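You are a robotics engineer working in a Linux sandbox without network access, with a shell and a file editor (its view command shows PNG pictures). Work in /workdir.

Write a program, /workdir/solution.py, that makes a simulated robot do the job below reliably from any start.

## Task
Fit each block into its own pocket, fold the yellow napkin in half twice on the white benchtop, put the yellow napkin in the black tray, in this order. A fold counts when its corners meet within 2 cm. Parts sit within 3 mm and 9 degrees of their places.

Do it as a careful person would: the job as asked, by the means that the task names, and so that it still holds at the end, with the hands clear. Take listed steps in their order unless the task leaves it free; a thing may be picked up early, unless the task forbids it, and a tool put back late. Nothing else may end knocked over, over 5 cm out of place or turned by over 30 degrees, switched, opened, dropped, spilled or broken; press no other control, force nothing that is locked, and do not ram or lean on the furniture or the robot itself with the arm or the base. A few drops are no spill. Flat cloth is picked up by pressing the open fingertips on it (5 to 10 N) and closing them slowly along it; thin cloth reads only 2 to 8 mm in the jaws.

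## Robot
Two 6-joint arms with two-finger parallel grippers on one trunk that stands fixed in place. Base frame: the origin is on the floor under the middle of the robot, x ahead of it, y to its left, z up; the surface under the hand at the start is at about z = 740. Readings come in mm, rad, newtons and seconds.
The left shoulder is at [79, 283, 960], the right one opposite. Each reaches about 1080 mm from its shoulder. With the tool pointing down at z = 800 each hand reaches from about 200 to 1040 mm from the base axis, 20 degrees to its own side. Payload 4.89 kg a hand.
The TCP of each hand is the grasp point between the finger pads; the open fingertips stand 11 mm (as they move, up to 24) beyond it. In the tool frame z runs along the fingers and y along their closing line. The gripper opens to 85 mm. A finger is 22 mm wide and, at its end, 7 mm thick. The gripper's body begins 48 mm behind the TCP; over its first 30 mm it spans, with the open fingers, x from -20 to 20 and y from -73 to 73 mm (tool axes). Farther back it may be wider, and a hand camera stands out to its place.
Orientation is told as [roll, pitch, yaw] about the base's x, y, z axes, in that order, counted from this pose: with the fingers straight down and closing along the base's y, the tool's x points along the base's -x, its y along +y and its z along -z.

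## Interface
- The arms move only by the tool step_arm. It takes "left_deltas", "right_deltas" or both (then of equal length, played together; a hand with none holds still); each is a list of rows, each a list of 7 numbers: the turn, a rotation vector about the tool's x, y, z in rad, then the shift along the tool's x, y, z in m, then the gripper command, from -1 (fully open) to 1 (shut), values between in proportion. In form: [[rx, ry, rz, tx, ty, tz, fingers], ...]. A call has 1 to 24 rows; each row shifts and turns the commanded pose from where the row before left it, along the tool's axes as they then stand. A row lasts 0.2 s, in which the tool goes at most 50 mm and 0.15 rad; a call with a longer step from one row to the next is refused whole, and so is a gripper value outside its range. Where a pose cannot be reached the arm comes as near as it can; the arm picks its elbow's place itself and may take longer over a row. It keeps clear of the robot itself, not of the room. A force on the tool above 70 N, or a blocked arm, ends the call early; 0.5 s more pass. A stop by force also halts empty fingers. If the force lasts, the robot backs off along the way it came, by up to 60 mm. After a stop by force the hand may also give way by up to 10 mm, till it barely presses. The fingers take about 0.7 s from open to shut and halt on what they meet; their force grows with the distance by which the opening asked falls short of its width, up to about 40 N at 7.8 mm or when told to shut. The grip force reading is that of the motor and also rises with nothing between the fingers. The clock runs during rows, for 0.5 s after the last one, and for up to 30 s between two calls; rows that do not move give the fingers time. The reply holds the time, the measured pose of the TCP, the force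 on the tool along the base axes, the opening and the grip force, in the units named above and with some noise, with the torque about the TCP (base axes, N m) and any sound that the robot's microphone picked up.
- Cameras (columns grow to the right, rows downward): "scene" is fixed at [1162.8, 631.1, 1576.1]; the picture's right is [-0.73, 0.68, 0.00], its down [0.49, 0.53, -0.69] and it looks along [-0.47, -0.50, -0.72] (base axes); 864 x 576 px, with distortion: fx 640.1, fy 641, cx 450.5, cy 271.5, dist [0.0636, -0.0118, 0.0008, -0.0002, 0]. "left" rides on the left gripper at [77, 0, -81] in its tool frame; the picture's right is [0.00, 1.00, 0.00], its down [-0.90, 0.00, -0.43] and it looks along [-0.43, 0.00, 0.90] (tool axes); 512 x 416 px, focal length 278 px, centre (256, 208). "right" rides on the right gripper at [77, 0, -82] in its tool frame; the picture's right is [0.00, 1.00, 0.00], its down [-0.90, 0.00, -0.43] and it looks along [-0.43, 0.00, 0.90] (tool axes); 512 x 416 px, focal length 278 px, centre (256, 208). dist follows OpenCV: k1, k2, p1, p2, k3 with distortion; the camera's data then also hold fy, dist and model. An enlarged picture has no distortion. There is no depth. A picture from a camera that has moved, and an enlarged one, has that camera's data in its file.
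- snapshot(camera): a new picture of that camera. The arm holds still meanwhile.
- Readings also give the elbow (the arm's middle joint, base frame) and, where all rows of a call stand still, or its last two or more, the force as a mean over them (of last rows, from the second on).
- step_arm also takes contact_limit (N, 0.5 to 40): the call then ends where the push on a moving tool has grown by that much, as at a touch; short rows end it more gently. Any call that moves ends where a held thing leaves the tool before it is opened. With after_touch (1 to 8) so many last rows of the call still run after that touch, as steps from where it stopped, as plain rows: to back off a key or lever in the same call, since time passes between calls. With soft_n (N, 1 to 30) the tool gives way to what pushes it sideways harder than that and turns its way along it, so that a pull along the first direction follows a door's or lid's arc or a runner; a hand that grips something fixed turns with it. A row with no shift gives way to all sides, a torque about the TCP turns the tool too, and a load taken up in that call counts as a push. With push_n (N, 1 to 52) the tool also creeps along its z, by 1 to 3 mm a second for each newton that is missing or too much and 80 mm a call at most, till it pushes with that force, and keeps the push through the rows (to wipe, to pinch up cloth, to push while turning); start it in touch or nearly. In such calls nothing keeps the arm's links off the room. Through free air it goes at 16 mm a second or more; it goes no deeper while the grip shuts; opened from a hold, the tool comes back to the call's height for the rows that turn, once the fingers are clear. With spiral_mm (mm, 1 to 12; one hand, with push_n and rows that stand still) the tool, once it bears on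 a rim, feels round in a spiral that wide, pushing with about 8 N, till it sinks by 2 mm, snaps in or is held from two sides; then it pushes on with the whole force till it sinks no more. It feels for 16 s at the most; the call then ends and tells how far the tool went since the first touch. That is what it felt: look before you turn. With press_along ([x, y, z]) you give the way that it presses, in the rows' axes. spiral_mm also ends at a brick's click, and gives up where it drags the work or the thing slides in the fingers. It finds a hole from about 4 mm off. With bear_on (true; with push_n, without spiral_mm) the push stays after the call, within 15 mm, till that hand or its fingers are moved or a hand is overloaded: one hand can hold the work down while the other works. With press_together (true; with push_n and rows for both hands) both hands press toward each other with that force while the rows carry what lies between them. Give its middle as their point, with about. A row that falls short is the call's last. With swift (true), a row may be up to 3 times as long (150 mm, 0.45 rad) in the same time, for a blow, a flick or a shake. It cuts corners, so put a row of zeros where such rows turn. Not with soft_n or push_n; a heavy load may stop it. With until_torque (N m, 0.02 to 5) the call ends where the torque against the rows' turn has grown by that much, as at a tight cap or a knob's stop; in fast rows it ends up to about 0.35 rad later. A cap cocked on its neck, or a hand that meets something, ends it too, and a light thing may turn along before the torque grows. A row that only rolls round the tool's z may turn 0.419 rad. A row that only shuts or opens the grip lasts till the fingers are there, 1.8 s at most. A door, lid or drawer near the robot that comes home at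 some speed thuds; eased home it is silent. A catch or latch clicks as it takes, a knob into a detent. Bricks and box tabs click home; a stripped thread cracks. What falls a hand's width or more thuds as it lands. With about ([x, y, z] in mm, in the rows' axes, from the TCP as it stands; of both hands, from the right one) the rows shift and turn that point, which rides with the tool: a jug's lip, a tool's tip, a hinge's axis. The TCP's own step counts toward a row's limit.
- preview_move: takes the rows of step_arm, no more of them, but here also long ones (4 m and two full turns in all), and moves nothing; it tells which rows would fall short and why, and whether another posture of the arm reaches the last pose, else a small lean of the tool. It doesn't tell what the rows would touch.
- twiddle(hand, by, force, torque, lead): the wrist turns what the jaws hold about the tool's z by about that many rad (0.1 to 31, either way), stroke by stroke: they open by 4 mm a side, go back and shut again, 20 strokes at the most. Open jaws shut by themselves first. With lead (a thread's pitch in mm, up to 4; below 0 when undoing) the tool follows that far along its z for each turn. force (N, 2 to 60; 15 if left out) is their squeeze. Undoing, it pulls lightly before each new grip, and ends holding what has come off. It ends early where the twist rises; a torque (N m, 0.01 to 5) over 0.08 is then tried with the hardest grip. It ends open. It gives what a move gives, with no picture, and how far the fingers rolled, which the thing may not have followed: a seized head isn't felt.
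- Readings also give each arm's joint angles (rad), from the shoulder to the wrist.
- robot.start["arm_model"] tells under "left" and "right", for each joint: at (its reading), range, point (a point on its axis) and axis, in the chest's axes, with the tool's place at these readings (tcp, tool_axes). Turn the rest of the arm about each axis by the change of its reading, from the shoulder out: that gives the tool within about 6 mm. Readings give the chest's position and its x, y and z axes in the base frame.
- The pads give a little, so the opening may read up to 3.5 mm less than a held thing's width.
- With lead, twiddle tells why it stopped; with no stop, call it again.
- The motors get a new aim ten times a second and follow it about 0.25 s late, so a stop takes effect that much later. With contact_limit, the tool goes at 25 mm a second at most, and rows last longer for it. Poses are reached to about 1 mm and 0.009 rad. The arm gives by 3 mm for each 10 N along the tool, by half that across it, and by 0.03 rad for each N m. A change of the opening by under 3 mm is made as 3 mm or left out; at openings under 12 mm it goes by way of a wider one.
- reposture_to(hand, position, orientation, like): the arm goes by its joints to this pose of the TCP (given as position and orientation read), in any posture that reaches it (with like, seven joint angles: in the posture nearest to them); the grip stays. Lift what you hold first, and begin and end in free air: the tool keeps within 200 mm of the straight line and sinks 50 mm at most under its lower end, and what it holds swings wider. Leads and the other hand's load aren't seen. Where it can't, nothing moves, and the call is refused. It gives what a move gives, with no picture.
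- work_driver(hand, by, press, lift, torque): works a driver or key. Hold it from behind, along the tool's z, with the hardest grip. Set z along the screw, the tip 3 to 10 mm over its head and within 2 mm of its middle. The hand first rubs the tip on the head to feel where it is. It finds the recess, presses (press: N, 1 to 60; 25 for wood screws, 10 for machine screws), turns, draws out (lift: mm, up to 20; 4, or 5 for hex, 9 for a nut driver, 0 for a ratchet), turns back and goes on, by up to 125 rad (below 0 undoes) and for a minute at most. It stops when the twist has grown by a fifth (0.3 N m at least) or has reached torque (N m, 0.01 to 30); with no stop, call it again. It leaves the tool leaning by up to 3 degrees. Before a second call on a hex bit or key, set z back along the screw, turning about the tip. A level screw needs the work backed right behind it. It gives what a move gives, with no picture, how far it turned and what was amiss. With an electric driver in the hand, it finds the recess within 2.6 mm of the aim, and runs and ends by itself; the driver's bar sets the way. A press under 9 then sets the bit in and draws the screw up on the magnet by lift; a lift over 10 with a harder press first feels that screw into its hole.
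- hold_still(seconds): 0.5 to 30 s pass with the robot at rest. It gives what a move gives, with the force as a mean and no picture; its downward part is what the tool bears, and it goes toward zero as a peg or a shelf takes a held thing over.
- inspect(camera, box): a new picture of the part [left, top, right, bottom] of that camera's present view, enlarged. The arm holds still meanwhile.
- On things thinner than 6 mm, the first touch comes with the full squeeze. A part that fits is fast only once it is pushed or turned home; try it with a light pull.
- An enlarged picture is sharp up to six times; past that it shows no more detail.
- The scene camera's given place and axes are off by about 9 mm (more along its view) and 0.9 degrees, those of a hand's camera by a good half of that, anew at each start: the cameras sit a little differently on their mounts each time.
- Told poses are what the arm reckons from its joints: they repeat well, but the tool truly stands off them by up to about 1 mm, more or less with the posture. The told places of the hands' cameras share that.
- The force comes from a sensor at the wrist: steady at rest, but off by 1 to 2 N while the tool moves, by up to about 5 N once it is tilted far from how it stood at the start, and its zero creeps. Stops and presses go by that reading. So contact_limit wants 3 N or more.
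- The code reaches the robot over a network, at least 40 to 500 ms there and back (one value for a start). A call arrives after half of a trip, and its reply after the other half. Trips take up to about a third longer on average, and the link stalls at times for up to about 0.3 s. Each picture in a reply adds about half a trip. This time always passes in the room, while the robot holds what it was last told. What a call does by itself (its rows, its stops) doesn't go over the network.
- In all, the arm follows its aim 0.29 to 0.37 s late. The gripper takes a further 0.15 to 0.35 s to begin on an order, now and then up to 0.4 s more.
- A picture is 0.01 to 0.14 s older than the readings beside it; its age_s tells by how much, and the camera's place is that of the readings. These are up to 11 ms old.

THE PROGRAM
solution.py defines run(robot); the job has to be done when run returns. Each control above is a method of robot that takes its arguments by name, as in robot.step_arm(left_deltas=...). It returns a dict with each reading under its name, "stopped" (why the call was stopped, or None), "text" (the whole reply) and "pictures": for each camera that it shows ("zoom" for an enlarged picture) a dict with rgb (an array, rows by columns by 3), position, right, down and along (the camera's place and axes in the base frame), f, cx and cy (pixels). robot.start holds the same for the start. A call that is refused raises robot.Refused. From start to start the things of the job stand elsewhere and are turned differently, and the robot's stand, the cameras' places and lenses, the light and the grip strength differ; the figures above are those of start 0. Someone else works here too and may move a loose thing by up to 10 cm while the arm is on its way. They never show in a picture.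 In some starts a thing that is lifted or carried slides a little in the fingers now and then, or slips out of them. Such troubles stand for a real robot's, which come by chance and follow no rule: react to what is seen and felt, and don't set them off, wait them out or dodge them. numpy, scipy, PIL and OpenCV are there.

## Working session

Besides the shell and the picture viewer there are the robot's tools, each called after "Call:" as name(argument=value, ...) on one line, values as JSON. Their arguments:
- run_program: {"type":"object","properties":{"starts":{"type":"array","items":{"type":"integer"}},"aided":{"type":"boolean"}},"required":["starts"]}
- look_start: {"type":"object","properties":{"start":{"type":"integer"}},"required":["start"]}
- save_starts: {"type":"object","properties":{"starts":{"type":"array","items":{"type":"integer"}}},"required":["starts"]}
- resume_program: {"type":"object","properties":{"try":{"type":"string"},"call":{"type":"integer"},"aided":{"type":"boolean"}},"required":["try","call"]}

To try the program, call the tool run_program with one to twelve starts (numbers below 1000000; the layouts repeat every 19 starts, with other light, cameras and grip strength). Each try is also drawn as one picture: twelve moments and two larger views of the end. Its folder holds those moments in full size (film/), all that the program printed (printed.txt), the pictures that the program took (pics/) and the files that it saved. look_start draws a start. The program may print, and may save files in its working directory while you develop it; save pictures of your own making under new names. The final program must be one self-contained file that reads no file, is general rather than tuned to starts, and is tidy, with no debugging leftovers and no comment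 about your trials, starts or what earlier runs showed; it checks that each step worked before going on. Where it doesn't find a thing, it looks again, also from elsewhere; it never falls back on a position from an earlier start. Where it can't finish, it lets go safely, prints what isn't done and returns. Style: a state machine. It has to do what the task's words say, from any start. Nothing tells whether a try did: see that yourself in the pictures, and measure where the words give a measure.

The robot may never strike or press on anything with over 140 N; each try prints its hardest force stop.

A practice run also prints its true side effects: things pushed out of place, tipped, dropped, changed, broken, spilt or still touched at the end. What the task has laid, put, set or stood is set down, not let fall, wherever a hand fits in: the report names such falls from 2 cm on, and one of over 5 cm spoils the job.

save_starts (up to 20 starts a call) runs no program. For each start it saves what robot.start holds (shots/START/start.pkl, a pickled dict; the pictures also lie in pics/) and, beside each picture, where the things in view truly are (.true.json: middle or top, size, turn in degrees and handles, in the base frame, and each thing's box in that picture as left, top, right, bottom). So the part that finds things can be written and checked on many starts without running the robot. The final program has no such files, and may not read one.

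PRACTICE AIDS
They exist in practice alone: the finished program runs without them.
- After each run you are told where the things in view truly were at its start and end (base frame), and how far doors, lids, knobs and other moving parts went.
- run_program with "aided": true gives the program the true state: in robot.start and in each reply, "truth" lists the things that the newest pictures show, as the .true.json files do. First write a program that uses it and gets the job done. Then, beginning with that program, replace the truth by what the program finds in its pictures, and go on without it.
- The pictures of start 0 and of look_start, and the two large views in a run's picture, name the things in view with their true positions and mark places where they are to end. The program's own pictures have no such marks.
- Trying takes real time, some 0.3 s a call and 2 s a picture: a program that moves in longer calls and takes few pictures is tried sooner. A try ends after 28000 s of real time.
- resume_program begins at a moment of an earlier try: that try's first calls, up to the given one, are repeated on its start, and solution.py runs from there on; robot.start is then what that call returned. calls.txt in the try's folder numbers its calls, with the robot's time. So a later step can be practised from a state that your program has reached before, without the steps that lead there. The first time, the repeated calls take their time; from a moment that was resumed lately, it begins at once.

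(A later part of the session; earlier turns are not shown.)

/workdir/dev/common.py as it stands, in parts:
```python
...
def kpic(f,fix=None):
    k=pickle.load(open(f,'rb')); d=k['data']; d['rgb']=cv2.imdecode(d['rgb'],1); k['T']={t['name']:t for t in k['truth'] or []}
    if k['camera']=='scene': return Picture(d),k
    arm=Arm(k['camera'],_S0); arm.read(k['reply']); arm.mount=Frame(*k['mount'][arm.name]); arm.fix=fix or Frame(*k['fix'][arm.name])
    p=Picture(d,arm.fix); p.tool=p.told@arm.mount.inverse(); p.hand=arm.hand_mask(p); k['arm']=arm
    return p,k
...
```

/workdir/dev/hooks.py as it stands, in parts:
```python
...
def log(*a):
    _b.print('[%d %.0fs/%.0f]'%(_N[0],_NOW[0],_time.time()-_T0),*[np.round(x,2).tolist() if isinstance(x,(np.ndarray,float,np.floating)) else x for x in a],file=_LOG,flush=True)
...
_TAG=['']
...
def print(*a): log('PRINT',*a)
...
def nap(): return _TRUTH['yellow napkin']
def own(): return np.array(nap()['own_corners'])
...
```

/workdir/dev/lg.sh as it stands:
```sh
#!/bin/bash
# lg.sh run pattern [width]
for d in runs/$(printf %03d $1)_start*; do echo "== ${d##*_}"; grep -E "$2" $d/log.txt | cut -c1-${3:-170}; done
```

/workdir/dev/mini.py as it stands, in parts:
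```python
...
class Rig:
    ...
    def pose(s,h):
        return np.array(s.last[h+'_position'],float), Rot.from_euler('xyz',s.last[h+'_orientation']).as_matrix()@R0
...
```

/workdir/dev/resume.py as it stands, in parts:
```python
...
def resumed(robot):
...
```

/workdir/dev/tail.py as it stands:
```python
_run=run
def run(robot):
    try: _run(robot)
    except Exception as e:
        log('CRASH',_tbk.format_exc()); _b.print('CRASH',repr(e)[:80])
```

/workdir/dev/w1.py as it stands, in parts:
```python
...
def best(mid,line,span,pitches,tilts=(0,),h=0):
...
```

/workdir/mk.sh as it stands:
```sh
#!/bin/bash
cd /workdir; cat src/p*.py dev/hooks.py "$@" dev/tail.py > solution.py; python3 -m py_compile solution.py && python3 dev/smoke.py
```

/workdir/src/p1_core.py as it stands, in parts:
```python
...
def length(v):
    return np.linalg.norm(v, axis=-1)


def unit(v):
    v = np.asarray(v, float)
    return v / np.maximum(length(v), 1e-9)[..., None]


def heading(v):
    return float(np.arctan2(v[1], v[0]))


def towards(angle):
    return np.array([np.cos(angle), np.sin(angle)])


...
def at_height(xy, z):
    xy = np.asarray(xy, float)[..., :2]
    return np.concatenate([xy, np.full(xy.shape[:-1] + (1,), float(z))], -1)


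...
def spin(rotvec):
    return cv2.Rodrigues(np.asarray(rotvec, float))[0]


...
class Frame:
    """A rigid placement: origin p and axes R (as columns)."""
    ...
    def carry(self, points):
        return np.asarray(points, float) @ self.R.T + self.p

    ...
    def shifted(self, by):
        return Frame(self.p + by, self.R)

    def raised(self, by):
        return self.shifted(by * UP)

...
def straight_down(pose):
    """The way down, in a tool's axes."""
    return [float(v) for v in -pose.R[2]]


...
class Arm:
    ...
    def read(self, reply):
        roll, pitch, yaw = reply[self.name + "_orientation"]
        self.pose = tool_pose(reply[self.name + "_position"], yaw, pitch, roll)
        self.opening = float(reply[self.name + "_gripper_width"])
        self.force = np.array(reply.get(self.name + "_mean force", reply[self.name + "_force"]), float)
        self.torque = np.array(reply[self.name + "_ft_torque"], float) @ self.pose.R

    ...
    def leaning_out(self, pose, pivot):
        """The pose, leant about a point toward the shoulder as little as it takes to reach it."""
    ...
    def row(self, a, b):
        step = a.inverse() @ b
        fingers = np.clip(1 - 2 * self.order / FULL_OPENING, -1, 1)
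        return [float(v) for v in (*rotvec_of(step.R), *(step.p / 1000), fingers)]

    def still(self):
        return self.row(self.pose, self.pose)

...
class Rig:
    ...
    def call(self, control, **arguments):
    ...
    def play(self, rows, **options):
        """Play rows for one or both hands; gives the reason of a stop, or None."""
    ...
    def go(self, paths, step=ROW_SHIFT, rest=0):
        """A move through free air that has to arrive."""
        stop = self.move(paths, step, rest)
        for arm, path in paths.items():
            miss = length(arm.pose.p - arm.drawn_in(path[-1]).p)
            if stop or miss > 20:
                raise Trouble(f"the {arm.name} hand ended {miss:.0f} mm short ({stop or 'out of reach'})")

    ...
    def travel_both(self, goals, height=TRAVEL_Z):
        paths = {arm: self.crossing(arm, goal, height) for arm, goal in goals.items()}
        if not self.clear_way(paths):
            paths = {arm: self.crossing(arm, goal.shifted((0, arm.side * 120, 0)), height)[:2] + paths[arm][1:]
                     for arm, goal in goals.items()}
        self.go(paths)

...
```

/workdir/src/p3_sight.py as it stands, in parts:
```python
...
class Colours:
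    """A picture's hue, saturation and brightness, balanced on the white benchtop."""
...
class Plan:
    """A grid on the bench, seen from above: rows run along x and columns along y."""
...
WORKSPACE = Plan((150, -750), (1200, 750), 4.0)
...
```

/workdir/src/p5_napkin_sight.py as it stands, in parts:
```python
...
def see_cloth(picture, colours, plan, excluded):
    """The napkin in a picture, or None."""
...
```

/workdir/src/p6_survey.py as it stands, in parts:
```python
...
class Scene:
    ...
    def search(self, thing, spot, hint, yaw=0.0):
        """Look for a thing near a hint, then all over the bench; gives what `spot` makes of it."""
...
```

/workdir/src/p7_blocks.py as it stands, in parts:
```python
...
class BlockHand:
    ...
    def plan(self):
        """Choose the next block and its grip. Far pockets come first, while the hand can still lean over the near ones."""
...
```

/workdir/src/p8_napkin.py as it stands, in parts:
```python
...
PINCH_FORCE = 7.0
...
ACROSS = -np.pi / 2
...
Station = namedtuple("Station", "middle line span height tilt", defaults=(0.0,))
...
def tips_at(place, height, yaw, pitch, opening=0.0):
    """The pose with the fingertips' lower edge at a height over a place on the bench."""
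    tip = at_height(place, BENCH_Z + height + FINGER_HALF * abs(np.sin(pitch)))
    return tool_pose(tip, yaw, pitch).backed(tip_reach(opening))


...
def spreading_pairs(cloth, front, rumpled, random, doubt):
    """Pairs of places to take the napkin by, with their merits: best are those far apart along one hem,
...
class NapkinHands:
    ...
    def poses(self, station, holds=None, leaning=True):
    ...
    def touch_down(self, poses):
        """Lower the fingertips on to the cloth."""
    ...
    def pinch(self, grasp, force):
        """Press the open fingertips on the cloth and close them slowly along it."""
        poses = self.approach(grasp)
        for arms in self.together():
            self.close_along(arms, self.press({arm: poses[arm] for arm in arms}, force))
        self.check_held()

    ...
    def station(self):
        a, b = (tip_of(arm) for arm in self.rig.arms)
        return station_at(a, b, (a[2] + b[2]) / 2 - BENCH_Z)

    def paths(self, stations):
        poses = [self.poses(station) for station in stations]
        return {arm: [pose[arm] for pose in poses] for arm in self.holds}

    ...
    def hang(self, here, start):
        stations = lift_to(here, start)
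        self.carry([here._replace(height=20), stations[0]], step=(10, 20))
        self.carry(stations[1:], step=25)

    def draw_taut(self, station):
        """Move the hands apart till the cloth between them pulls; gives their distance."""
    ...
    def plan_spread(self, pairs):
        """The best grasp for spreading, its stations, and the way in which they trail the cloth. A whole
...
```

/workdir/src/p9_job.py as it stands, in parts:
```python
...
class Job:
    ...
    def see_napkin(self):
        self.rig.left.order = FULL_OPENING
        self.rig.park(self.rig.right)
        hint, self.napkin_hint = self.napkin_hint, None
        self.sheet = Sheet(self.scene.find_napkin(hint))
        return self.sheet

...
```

View /workdir/v/a.png

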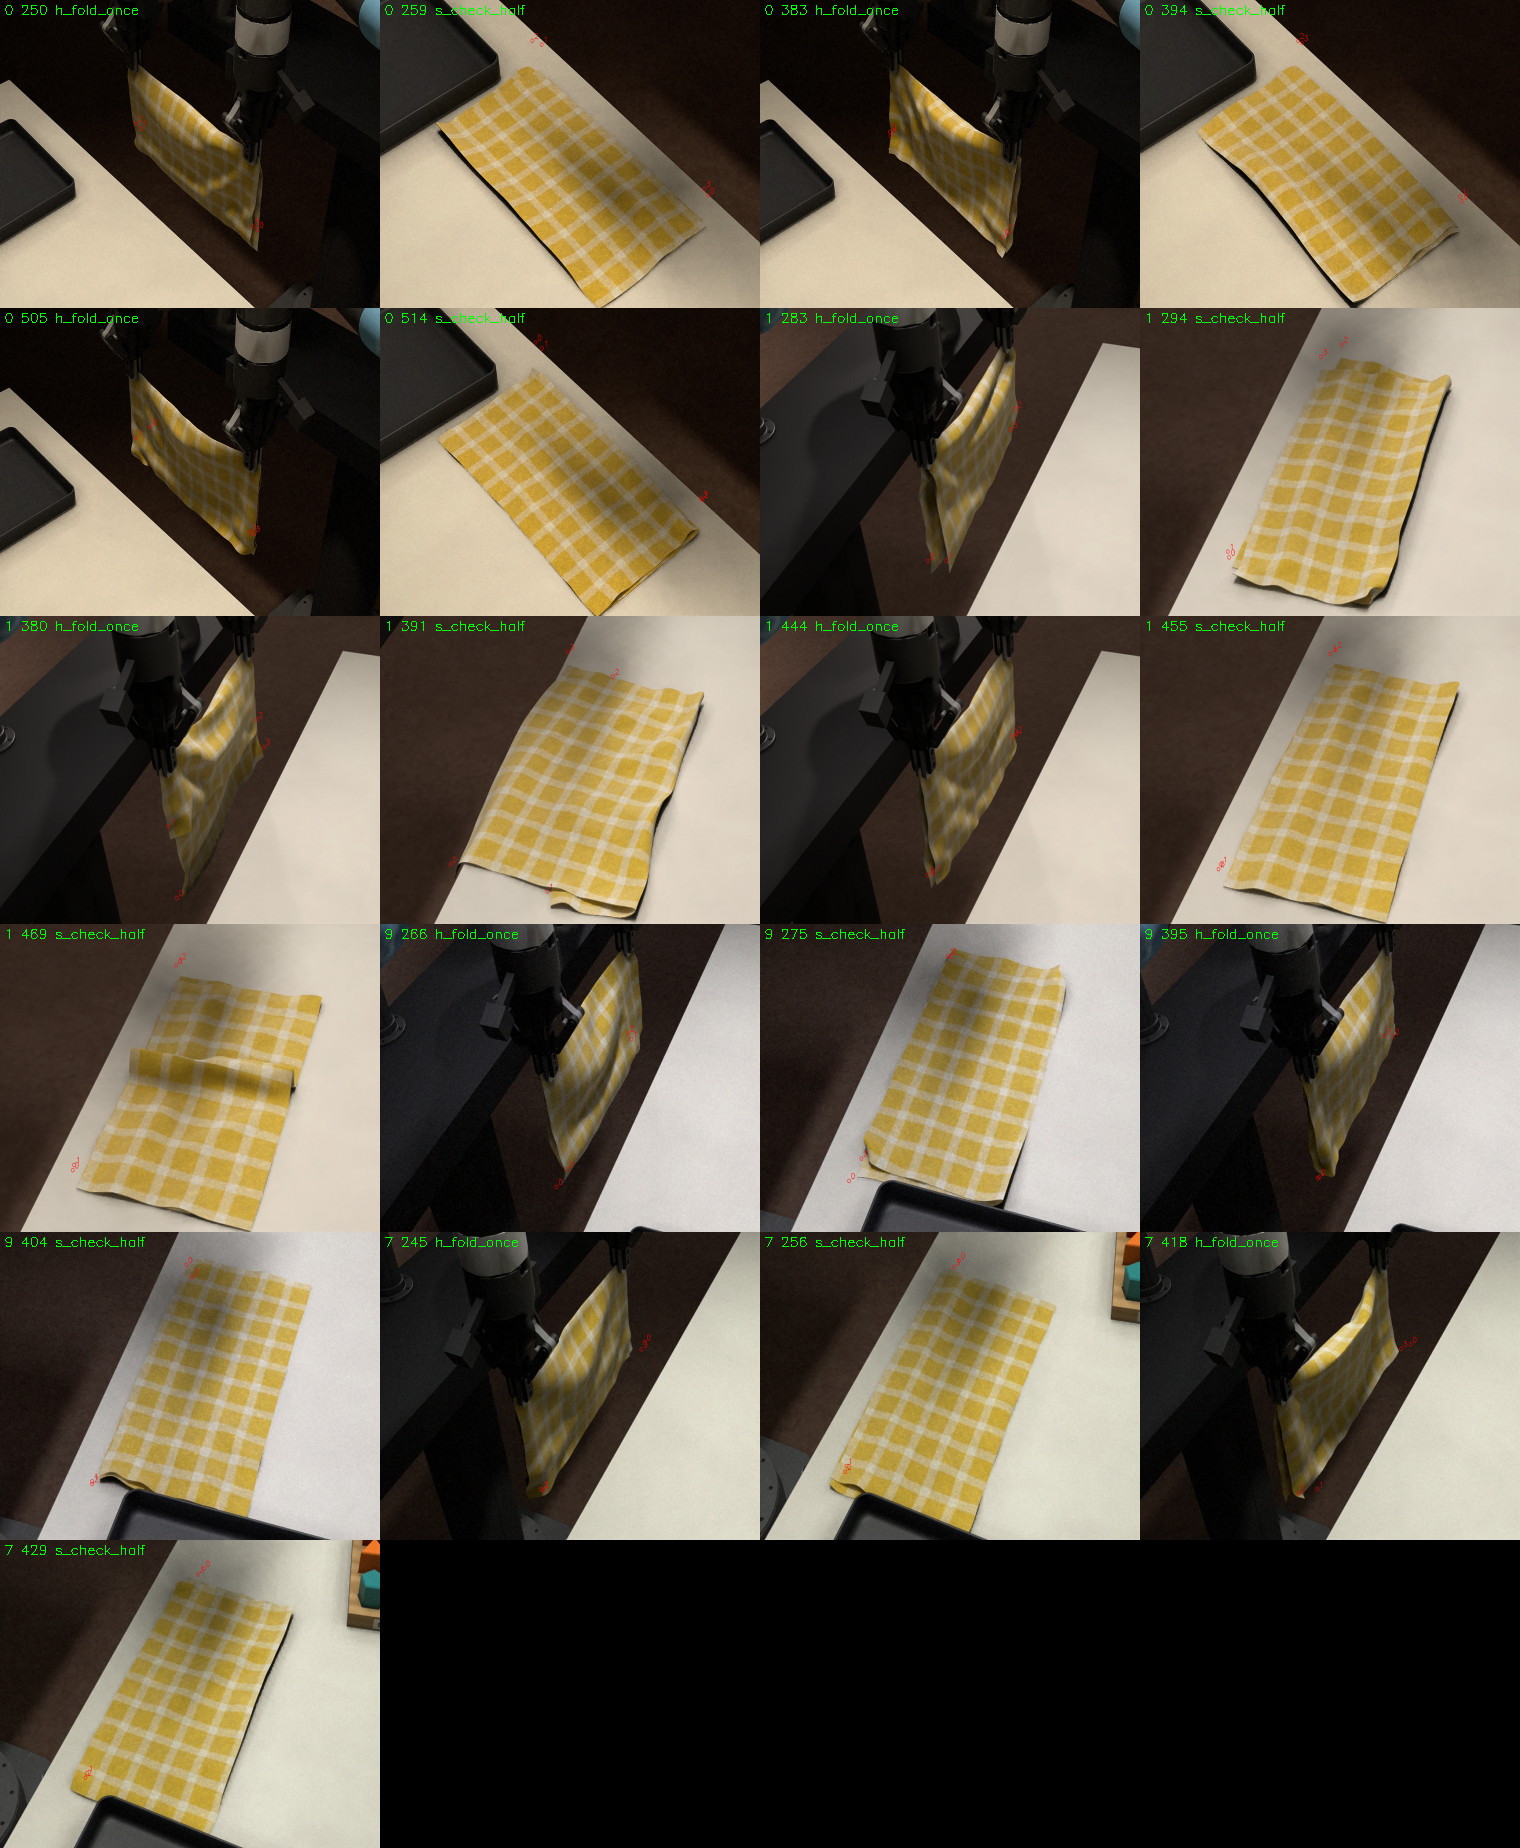

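```bash
cd /workdir
cat > dev/g1.py <<'EOF'
def meas(job,tag,wait=6):
    rig=job.rig; rig.play({a:[a.still()]*wait for a in rig.arms}); rig.call('snapshot',camera='scene'); O=own(); s=job.napkin_hands.station()
    lo=O[np.argsort(O[:,2])[:2]]; lo=lo[np.argsort(-lo[:,1])]
    log('MEAS',tag,'off %.0f width %.0f'%(lo[:,1].mean()-s.middle[1],lo[0,1]-lo[1,1]),'x',lo[:,0]-s.middle[0],'z',lo[:,2]-740-s.height,'span %.0f'%s.span)
def tilts(job,st,angles):
    H=job.napkin_hands; base=H.poses(st); c=at_height(st.middle,740+st.height); paths={a:[] for a in base}; last=0
    for t in angles:
        for u in np.linspace(last,t,int(abs(t-last)/0.1)+2)[1:]:
            for a in base: paths[a].append(Frame(c,spin((u,0,0)))@base[a].shifted(-c))
        last=t
    job.rig.go(paths,25)
def sway(job,st,amps,axis=(0,1,0),n=2,**o):
    H=job.napkin_hands; base=H.poses(st); xs=[0]
    for a in list(amps)+[0]: xs+=list(np.linspace(xs[-1],a,n+1)[1:])
    job.rig.play({arm:[arm.row(base[arm],base[arm].shifted(np.array(axis)*(b-a))) for a,b in zip(xs,xs[1:])] for arm in base},**o)
def run(robot):
    job=resumed(robot); H=job.napkin_hands; _TAG[0]='spread'; job.see_napkin()
    grasp,stations,way=H.plan_spread(spreading_pairs(job.scene.napkin,job.scene.front,[],job.random,0))
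    H.pinch(grasp,PINCH_FORCE); here=H.station(); st=Station(np.array([640.,-170]),ACROSS,300,385)
    H.hang(here._replace(span=here.span-10),st); st=st._replace(span=H.draw_taut(st)-8); H.carry([st])
    meas(job,'start')
    tilts(job,st,[.3,0]); meas(job,'tilt+')
    tilts(job,st,[-.3,0]); meas(job,'tilt-')
    sway(job,st,[30,-26,22,-18,14,-10,7,-4,2]); meas(job,'sway')
    tilts(job,st,[.3,0]); meas(job,'tilt+')
    sway(job,st,[70,0,70],(0,0,1),1,swift=True); meas(job,'flick')
    tilts(job,st,[.3,0]); meas(job,'tilt+')
    sway(job,st,[25,-25,20,-15,8],(1,0,0)); meas(job,'flap',10)
    tilts(job,st,[.3,0]); meas(job,'tilt+')
    tilts(job,st,[-.2,.13,-.08,.04,0]); meas(job,'decay')
EOF
./mk.sh dev/resume.py dev/g1.py
```

```text
smoke ok
```

Call:
resume_program(try="009_start15", call=267, aided=true)

```text
start 15: the program ran to its end; ended at 585 s after 53 calls; force stops 0; side effects: kit napkin is still touched; picture: runs/046_start15/film.png
truly, at the start (base frame, mm): block board middle [955.0, 77.0, 750.0], turned 40.0 degrees; square block middle [925.0, 253.0, 761.0], turned 166.0 degrees; round block middle [708.0, 32.0, 761.0], turned -103.0 degrees; hexagonal block middle [652.0, -49.0, 761.0], turned -45.0 degrees; triangular block middle [817.0, 362.0, 761.0], turned 133.0 degrees; oblong block middle [677.0, 112.0, 761.0], turned -30.0 degrees; half-round block middle [810.0, 13.0, 761.0], turned -86.0 degrees; pentagonal block middle [741.0, 303.0, 761.0], turned 18.0 degrees; oval block middle [792.0, 108.0, 761.0], turned -159.0 degrees; trapezoid block middle [647.0, 395.0, 761.0], turned -75.0 degrees; yellow napkin middle [818.0, -199.0, 760.0], its own corners [[808.0, -108.0, 741.0], [742.0, -179.0, 741.0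], [819.0, -292.0, 741.0], [905.0, -139.0, 741.0]], 27% lying open; white benchtop top [925.0, -150.0, 740.0], turned -90.0 degrees; kit tray top [770.0, -485.0, 744.0], turned -90.0 degrees; black tray middle [770.0, -485.0, 755.0], turned -90.0 degrees
truly, at the end (base frame, mm): block board middle [955.0, 77.0, 750.0], turned 40.0 degrees; square block middle [877.0, 84.0, 768.0], turned 129.0 degrees; round block middle [919.0, 119.0, 768.0], turned -95.0 degrees; hexagonal block middle [962.0, 155.0, 768.0], turned -21.0 degrees; triangular block middle [910.0, 37.0, 768.0], turned 160.0 degrees; oblong block middle [955.0, 77.0, 768.0], turned 39.0 degrees; half-round block middle [997.0, 114.0, 768.0], turned 40.0 degrees; pentagonal block middle [948.0, 0.0, 768.0], turned -33.0 degrees; oval block middle [990.0, 34.0, 768.0], turned -141.0 degrees; trapezoid block middle [1034.0, 69.0, 768.0], turned 40.0 degrees; yellow napkin middle [633.0, -161.0, 996.0], its own corners [[648.0, -8.0, 1113.0], [609.0, 6.0, 845.0], [623.0, -325.0, 835.0], [655.0, -320.0, 1111.0]], 15% lying open; white benchtop top [925.0, -150.0, 740.0], turned -90.0 degrees; kit tray top [770.0, -485.0, 744.0], turned -90.0 degrees
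```

```bash
cd /workdir; dev/lg.sh 46 'PRINT|CRASH|MEAS|TAUT|PINCHED|CLOTH' 200
```

```text
== start15
[5 499s/675] CLOTH area 0.92 sides [331, 324, 327, 323] misfit 6 hems [(325, 2), (320, 2), (317, 2), (200, 0)]
[16 531s/732] PINCHED [1.9, 2.2]
[19 539s/756] TAUT 295.26
[22 542s/763] MEAS start off 10 width 330 x [-33.27, -16.27] z [-281.09, -291.09] span 288
[25 546s/772] MEAS tilt+ off 10 width 330 x [-30.91, -18.91] z [-280.69, -290.69] span 287
[28 551s/782] MEAS tilt- off 11 width 330 x [-30.94, -19.94] z [-280.76, -291.76] span 288
[31 558s/799] MEAS sway off 12 width 331 x [-31.02, -19.02] z [-280.4, -291.4] span 287
[34 562s/809] MEAS tilt+ off 10 width 331 x [-30.99, -18.99] z [-281.45, -290.45] span 287
[37 565s/818] MEAS flick off 10 width 331 x [-31.89, -19.89] z [-281.1, -290.1] span 286
[40 569s/828] MEAS tilt+ off 11 width 331 x [-30.07, -19.07] z [-280.29, -291.29] span 288
[43 576s/842] MEAS flap off 11 width 331 x [-35.67, -17.67] z [-280.09, -291.09] span 288
[46 580s/853] MEAS tilt+ off 10 width 331 x [-31.38, -16.38] z [-281.2, -291.2] span 287
[49 585s/865] MEAS decay off 10 width 331 x [-30.91, -16.91] z [-280.88, -290.88] span 287
```

```bash
cd /workdir; cat > dev/a4.py <<'EOF'
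exec(open('dev/common.py').read())
import re,ast
def load(d,n):
    p,k=kpic(f'{d}/k/{n:03d}.pkl'); C=Colours(p,k['tint']); z=np.zeros(p.hand.shape,bool)
    c0=see_cloth(p,C,WORKSPACE,z); return see_cloth(p,C,Plan(c0.middle-215,c0.middle+215,1.25),z),p,k
def wavevec(c,centre,sig,way):
    P=c.plan.places[::2,::2]; w=np.exp(-(length(P-centre)/sig)**2/2)*(c.depth[::2,::2]>4); y=c.yellow[::2,::2]; y=(y-(y*w).sum()/w.sum())*w
    m=w>0.02; P,y=P[m],y[m]; best=(0,)
    a0=heading(way)
    for step in (0.02,0.003):
        for a in a0+step*np.arange(-8,9):
            for pitch in (33,34):
                v=abs((y*np.exp(2j*np.pi*(P@towards(a))/pitch)).sum())
                if v>best[0]: best=(v,a)
        a0=best[1]
    return a0
if __name__=='__main__':
  for d in sorted(glob.glob('runs/%03d_*'%int(sys.argv[1]))):
    L=open(d+'/log.txt').read().split('\n')
    for i,l in enumerate(L):
        if 'STATE fold_once' in l:
            def nxt(k): return next((x for x in L[i:] if k in x),'')
            A=lambda s: np.array(ast.literal_eval(re.search(r'\[\[.*\]\]',s)[0]))
            if 'PINCH' not in L[i+1] or not nxt('GAPS check_half'): continue
            if float(re.search(r'area (\S+)',nxt('CLOTH'))[1])>0.55: continue
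            n=int(l[1:].split()[0]); c,p,k=load(d,n); O=np.array(k['T']['yellow napkin']['own_corners']); H=A(nxt('NAP check_half'))
            o=np.argsort(-H[:,1]); prs=[sorted(q,key=lambda k:O[k,0]) for q in (o[:2],o[2:])]
            out=[]
            for off in ((0,0),(60,90),(60,-90),(-60,90),(-60,-90)):
                ax,ay=(wavevec(c,c.middle+off,90 if off==(0,0) else 45,w) for w in ((1,0),(0,1)))
                out.append(int(340*(ax+np.pi/2-ay)))
            print(d[-2:].strip('t'),n,'shear',out,'laid',[(H[a]-H[b]).tolist() for a,b in prs])
EOF
python3 dev/a4.py 37
```

```text
0 236 shear [10, 0, 9, 16, 1] laid [[3, 10, 0], [-5, 15, 1]]
0 373 shear [-3, -12, -4, -4, 7] laid [[-3, -7, 0], [2, -7, 0]]
0 494 shear [-12, -24, -2, -5, -9] laid [[1, -1, 1], [5, -7, 7]]
1 272 shear [-22, -21, -25, -13, -17] laid [[-18, -29, 0], [9, -16, 10]]
1 433 shear [1, 5, -2, 8, -14] laid [[-4, -9, 0], [0, -6, 0]]
11 263 shear [14, 15, 28, 8, 14] laid [[-15, 8, 0], [0, 2, 2]]
2 400 shear [14, -104, -84, 2, 24] laid [[-14, 31, 1], [9, 18, 20]]
3 289 shear [1, 6, -6, 13, -3] laid [[0, 8, 0], [-11, 17, 4]]
3 421 shear [-10, -5, -8, 0, -32] laid [[-4, -9, -1], [5, -6, 0]]
4 296 shear [7, 18, 13, 1, 0] laid [[3, 9, 1], [12, 19, 12]]
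7 233 shear [9, 7, 9, 9, 2] laid [[3, 13, 1], [-3, 8, -2]]
7 406 shear [-5, -18, 15, -13, -2] laid [[-4, -13, 0], [1, -5, 0]]
9 255 shear [5, -4, 8, -7, 8] laid [[1, 11, -8], [3, 28, 1]]
9 383 shear [10, 8, 30, 4, 17] laid [[-15, 22, -2], [-1, 3, 0]]
```

```bash
cd /workdir; cat > dev/g2.py <<'EOF'
def state(job,tag):
    job.rig.call('snapshot',camera='scene'); O=own(); m=O[:,:2].mean(0); O=O[np.argsort([heading(o[:2]-m) for o in O])]  # near-right, far-right, far-left, near-left
    d=length(O[0]-O[2])-length(O[1]-O[3]); log('MEAS',tag,'shear %.0f'%(d/1.414),'sides',np.int32(length(O-np.roll(O,-1,0))),'top',nap()['top_z'],'mid',m.round()); return O[:,:2]
def tug(job,a,b,by,force):
    H,rig=job.napkin_hands,job.rig; P=dict(zip(rig.arms,sorted((a,b),key=lambda p:-p[1])))
    poses={arm:arm.leaning_out(tips_at(p,0,0,0),at_height(p,740)) for arm,p in P.items()}
    for arm in poses: arm.order=0
    rig.travel_both({arm:p.raised(40) for arm,p in poses.items()},800)
    H.holds=dict.fromkeys(poses); H.touch_down(poses)
    L,R=rig.arms; u=at_height(unit(P[R]-P[L]),0); n=int(by/3)+1
    rig.play({L:[L.still()]*3},push_n=force+4,bear_on=True,press_along=straight_down(L.pose)); p0=R.pose.p; l0=L.pose.p
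    rig.play({R:[R.still()]*3+[R.row(R.pose,R.pose.shifted(u*by/n))]*n+[R.still()]*2},push_n=force,press_along=straight_down(R.pose))
    log('MEAS   tugged',(R.pose.p-p0)@u,(L.pose.p-l0)@u,'fL',L.force@u,L.force[2],'fR',R.force@u,R.force[2]); state(job,' held')
    rig.go({a:[a.pose.raised(40)] for a in poses},20); H.holds={}
def run(robot):
    job=resumed(robot); O=state(job,'start')
    for k,by,force in ((0,8,8),(0,8,8),(1,12,8),(1,12,16),(0,16,16)):
        a,b=O[k],O[k+2]; u=unit(b-a)
        tug(job,a+35*u,b-35*u,by,force); O=state(job,'diag %d by %d f %d'%(k,by,force))
    _TAG[0]='check_x'; job.napkin_hint=O.mean(0); job.see_napkin()
EOF
./mk.sh dev/resume.py dev/g2.py
```

```text
CRASH Trouble('the fingertips came to rest -8 mm over the bench')
ne 2485, in run
    tug(job,a+35*u,b-35*u,by,force); O=state(job,'diag %d by %d f %d'%(k,by,force))
    ~~~^^^^^^^^^^^^^^^^^^^^^^^^^^^^
  File "/workdir/solution.py", line 2475, in tug
    H.holds=dict.fromkeys(poses); H.touch_down(poses)
                                  ~~~~~~~~~~~~^^^^^^^
  File "/workdir/solution.py", line 1848, in touch_down
    raise Trouble(f"the fingertips came to rest {height:.0f} mm over the bench")
<run_path>.Trouble: the fingertips came to rest -8 mm over the bench
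```

Call:
resume_program(try="009_start15", call=267, aided=true)

```text
start 15: the program ran to its end; ended at 559 s after 47 calls; force stops 0; side effects: none; picture: runs/047_start15/film.png
truly, at the start (base frame, mm): block board middle [955.0, 77.0, 750.0], turned 40.0 degrees; square block middle [925.0, 253.0, 761.0], turned 166.0 degrees; round block middle [708.0, 32.0, 761.0], turned -103.0 degrees; hexagonal block middle [652.0, -49.0, 761.0], turned -45.0 degrees; triangular block middle [817.0, 362.0, 761.0], turned 133.0 degrees; oblong block middle [677.0, 112.0, 761.0], turned -30.0 degrees; half-round block middle [810.0, 13.0, 761.0], turned -86.0 degrees; pentagonal block middle [741.0, 303.0, 761.0], turned 18.0 degrees; oval block middle [792.0, 108.0, 761.0], turned -159.0 degrees; trapezoid block middle [647.0, 395.0, 761.0], turned -75.0 degrees; yellow napkin middle [818.0, -199.0, 760.0], its own corners [[808.0, -108.0, 741.0], [742.0, -179.0, 741.0], [819.0, -292.0, 741.0], [905.0, -139.0, 741.0]], 27% lying open; white benchtop top [925.0, -150.0, 740.0], turned -90.0 degrees; kit tray top [770.0, -485.0, 744.0], turned -90.0 degrees; black tray middle [770.0, -485.0, 755.0], turned -90.0 degrees
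truly, at the end (base frame, mm): block board middle [955.0, 77.0, 750.0], turned 40.0 degrees; square block middle [877.0, 84.0, 768.0], turned 129.0 degrees; round block middle [919.0, 119.0, 768.0], turned -95.0 degrees; hexagonal block middle [962.0, 155.0, 768.0], turned -21.0 degrees; triangular block middle [910.0, 37.0, 768.0], turned 160.0 degrees; oblong block middle [955.0, 77.0, 768.0], turned 39.0 degrees; half-round block middle [997.0, 114.0, 768.0], turned 40.0 degrees; pentagonal block middle [948.0, 0.0, 768.0], turned -33.0 degrees; oval block middle [990.0, 34.0, 768.0], turned -141.0 degrees; trapezoid block middle [1034.0, 69.0, 768.0], turned 40.0 degrees; yellow napkin middle [752.0, -201.0, 742.0], its own corners [[917.0, -30.0, 743.0], [594.0, -42.0, 756.0], [601.0, -371.0, 756.0], [916.0, -365.0, 741.0]], 94% lying open; white benchtop top [925.0, -150.0, 740.0], turned -90.0 degrees; kit tray top [770.0, -485.0, 744.0], turned -90.0 degrees
```

```bash
cd /workdir; dev/lg.sh 47 'PRINT|CRASH|MEAS|CLOTH' 200
```

```text
== start15
[1 0s/5] MEAS start shear 7 sides [319, 330, 319, 327] top 759.0 mid [756.0, -189.0]
[5 507s/23] MEAS   tugged 6.1 0.07 fL 0.39 11.65 fR -1.79 8.21
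[6 507s/24] MEAS  held shear 12 sides [325, 329, 321, 332] top 759.0 mid [754.0, -190.0]
[8 508s/30] MEAS diag 0 by 8 f 8 shear 9 sides [321, 329, 320, 331] top 759.0 mid [755.0, -190.0]
[12 516s/46] MEAS   tugged 6.38 0.07 fL 0.37 11.7 fR -1.85 8.74
[13 516s/48] MEAS  held shear 15 sides [326, 329, 322, 333] top 759.0 mid [752.0, -192.0]
[15 518s/53] MEAS diag 0 by 8 f 8 shear 10 sides [320, 330, 321, 331] top 759.0 mid [753.0, -192.0]
[19 527s/76] MEAS   tugged 10.18 0.07 fL -2.97 11.86 fR -2.33 8.18
[20 527s/78] MEAS  held shear -1 sides [325, 336, 325, 334] top 757.0 mid [756.0, -195.0]
[22 528s/82] MEAS diag 1 by 12 f 8 shear 3 sides [324, 334, 324, 333] top 757.0 mid [756.0, -195.0]
[26 537s/101] MEAS   tugged 11.96 0.0 fL -2.62 19.67 fR -4.09 15.49
[27 537s/103] MEAS  held shear -8 sides [325, 337, 325, 336] top 758.0 mid [762.0, -198.0]
[29 538s/108] MEAS diag 1 by 12 f 16 shear -5 sides [322, 335, 324, 335] top 757.0 mid [761.0, -198.0]
[33 547s/128] MEAS   tugged 13.91 0.07 fL -0.02 18.88 fR -4.36 17.2
[34 547s/129] MEAS  held shear 14 sides [325, 336, 326, 335] top 757.0 mid [755.0, -203.0]
[36 549s/134] MEAS diag 0 by 16 f 16 shear 6 sides [315, 335, 323, 329] top 757.0 mid [757.0, -202.0]
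[42 558s/145] CLOTH area 0.92 sides [321, 317, 334, 326] misfit 9 hems [(330, 2), (320, 2), (297, 1), (245, 0)]
```

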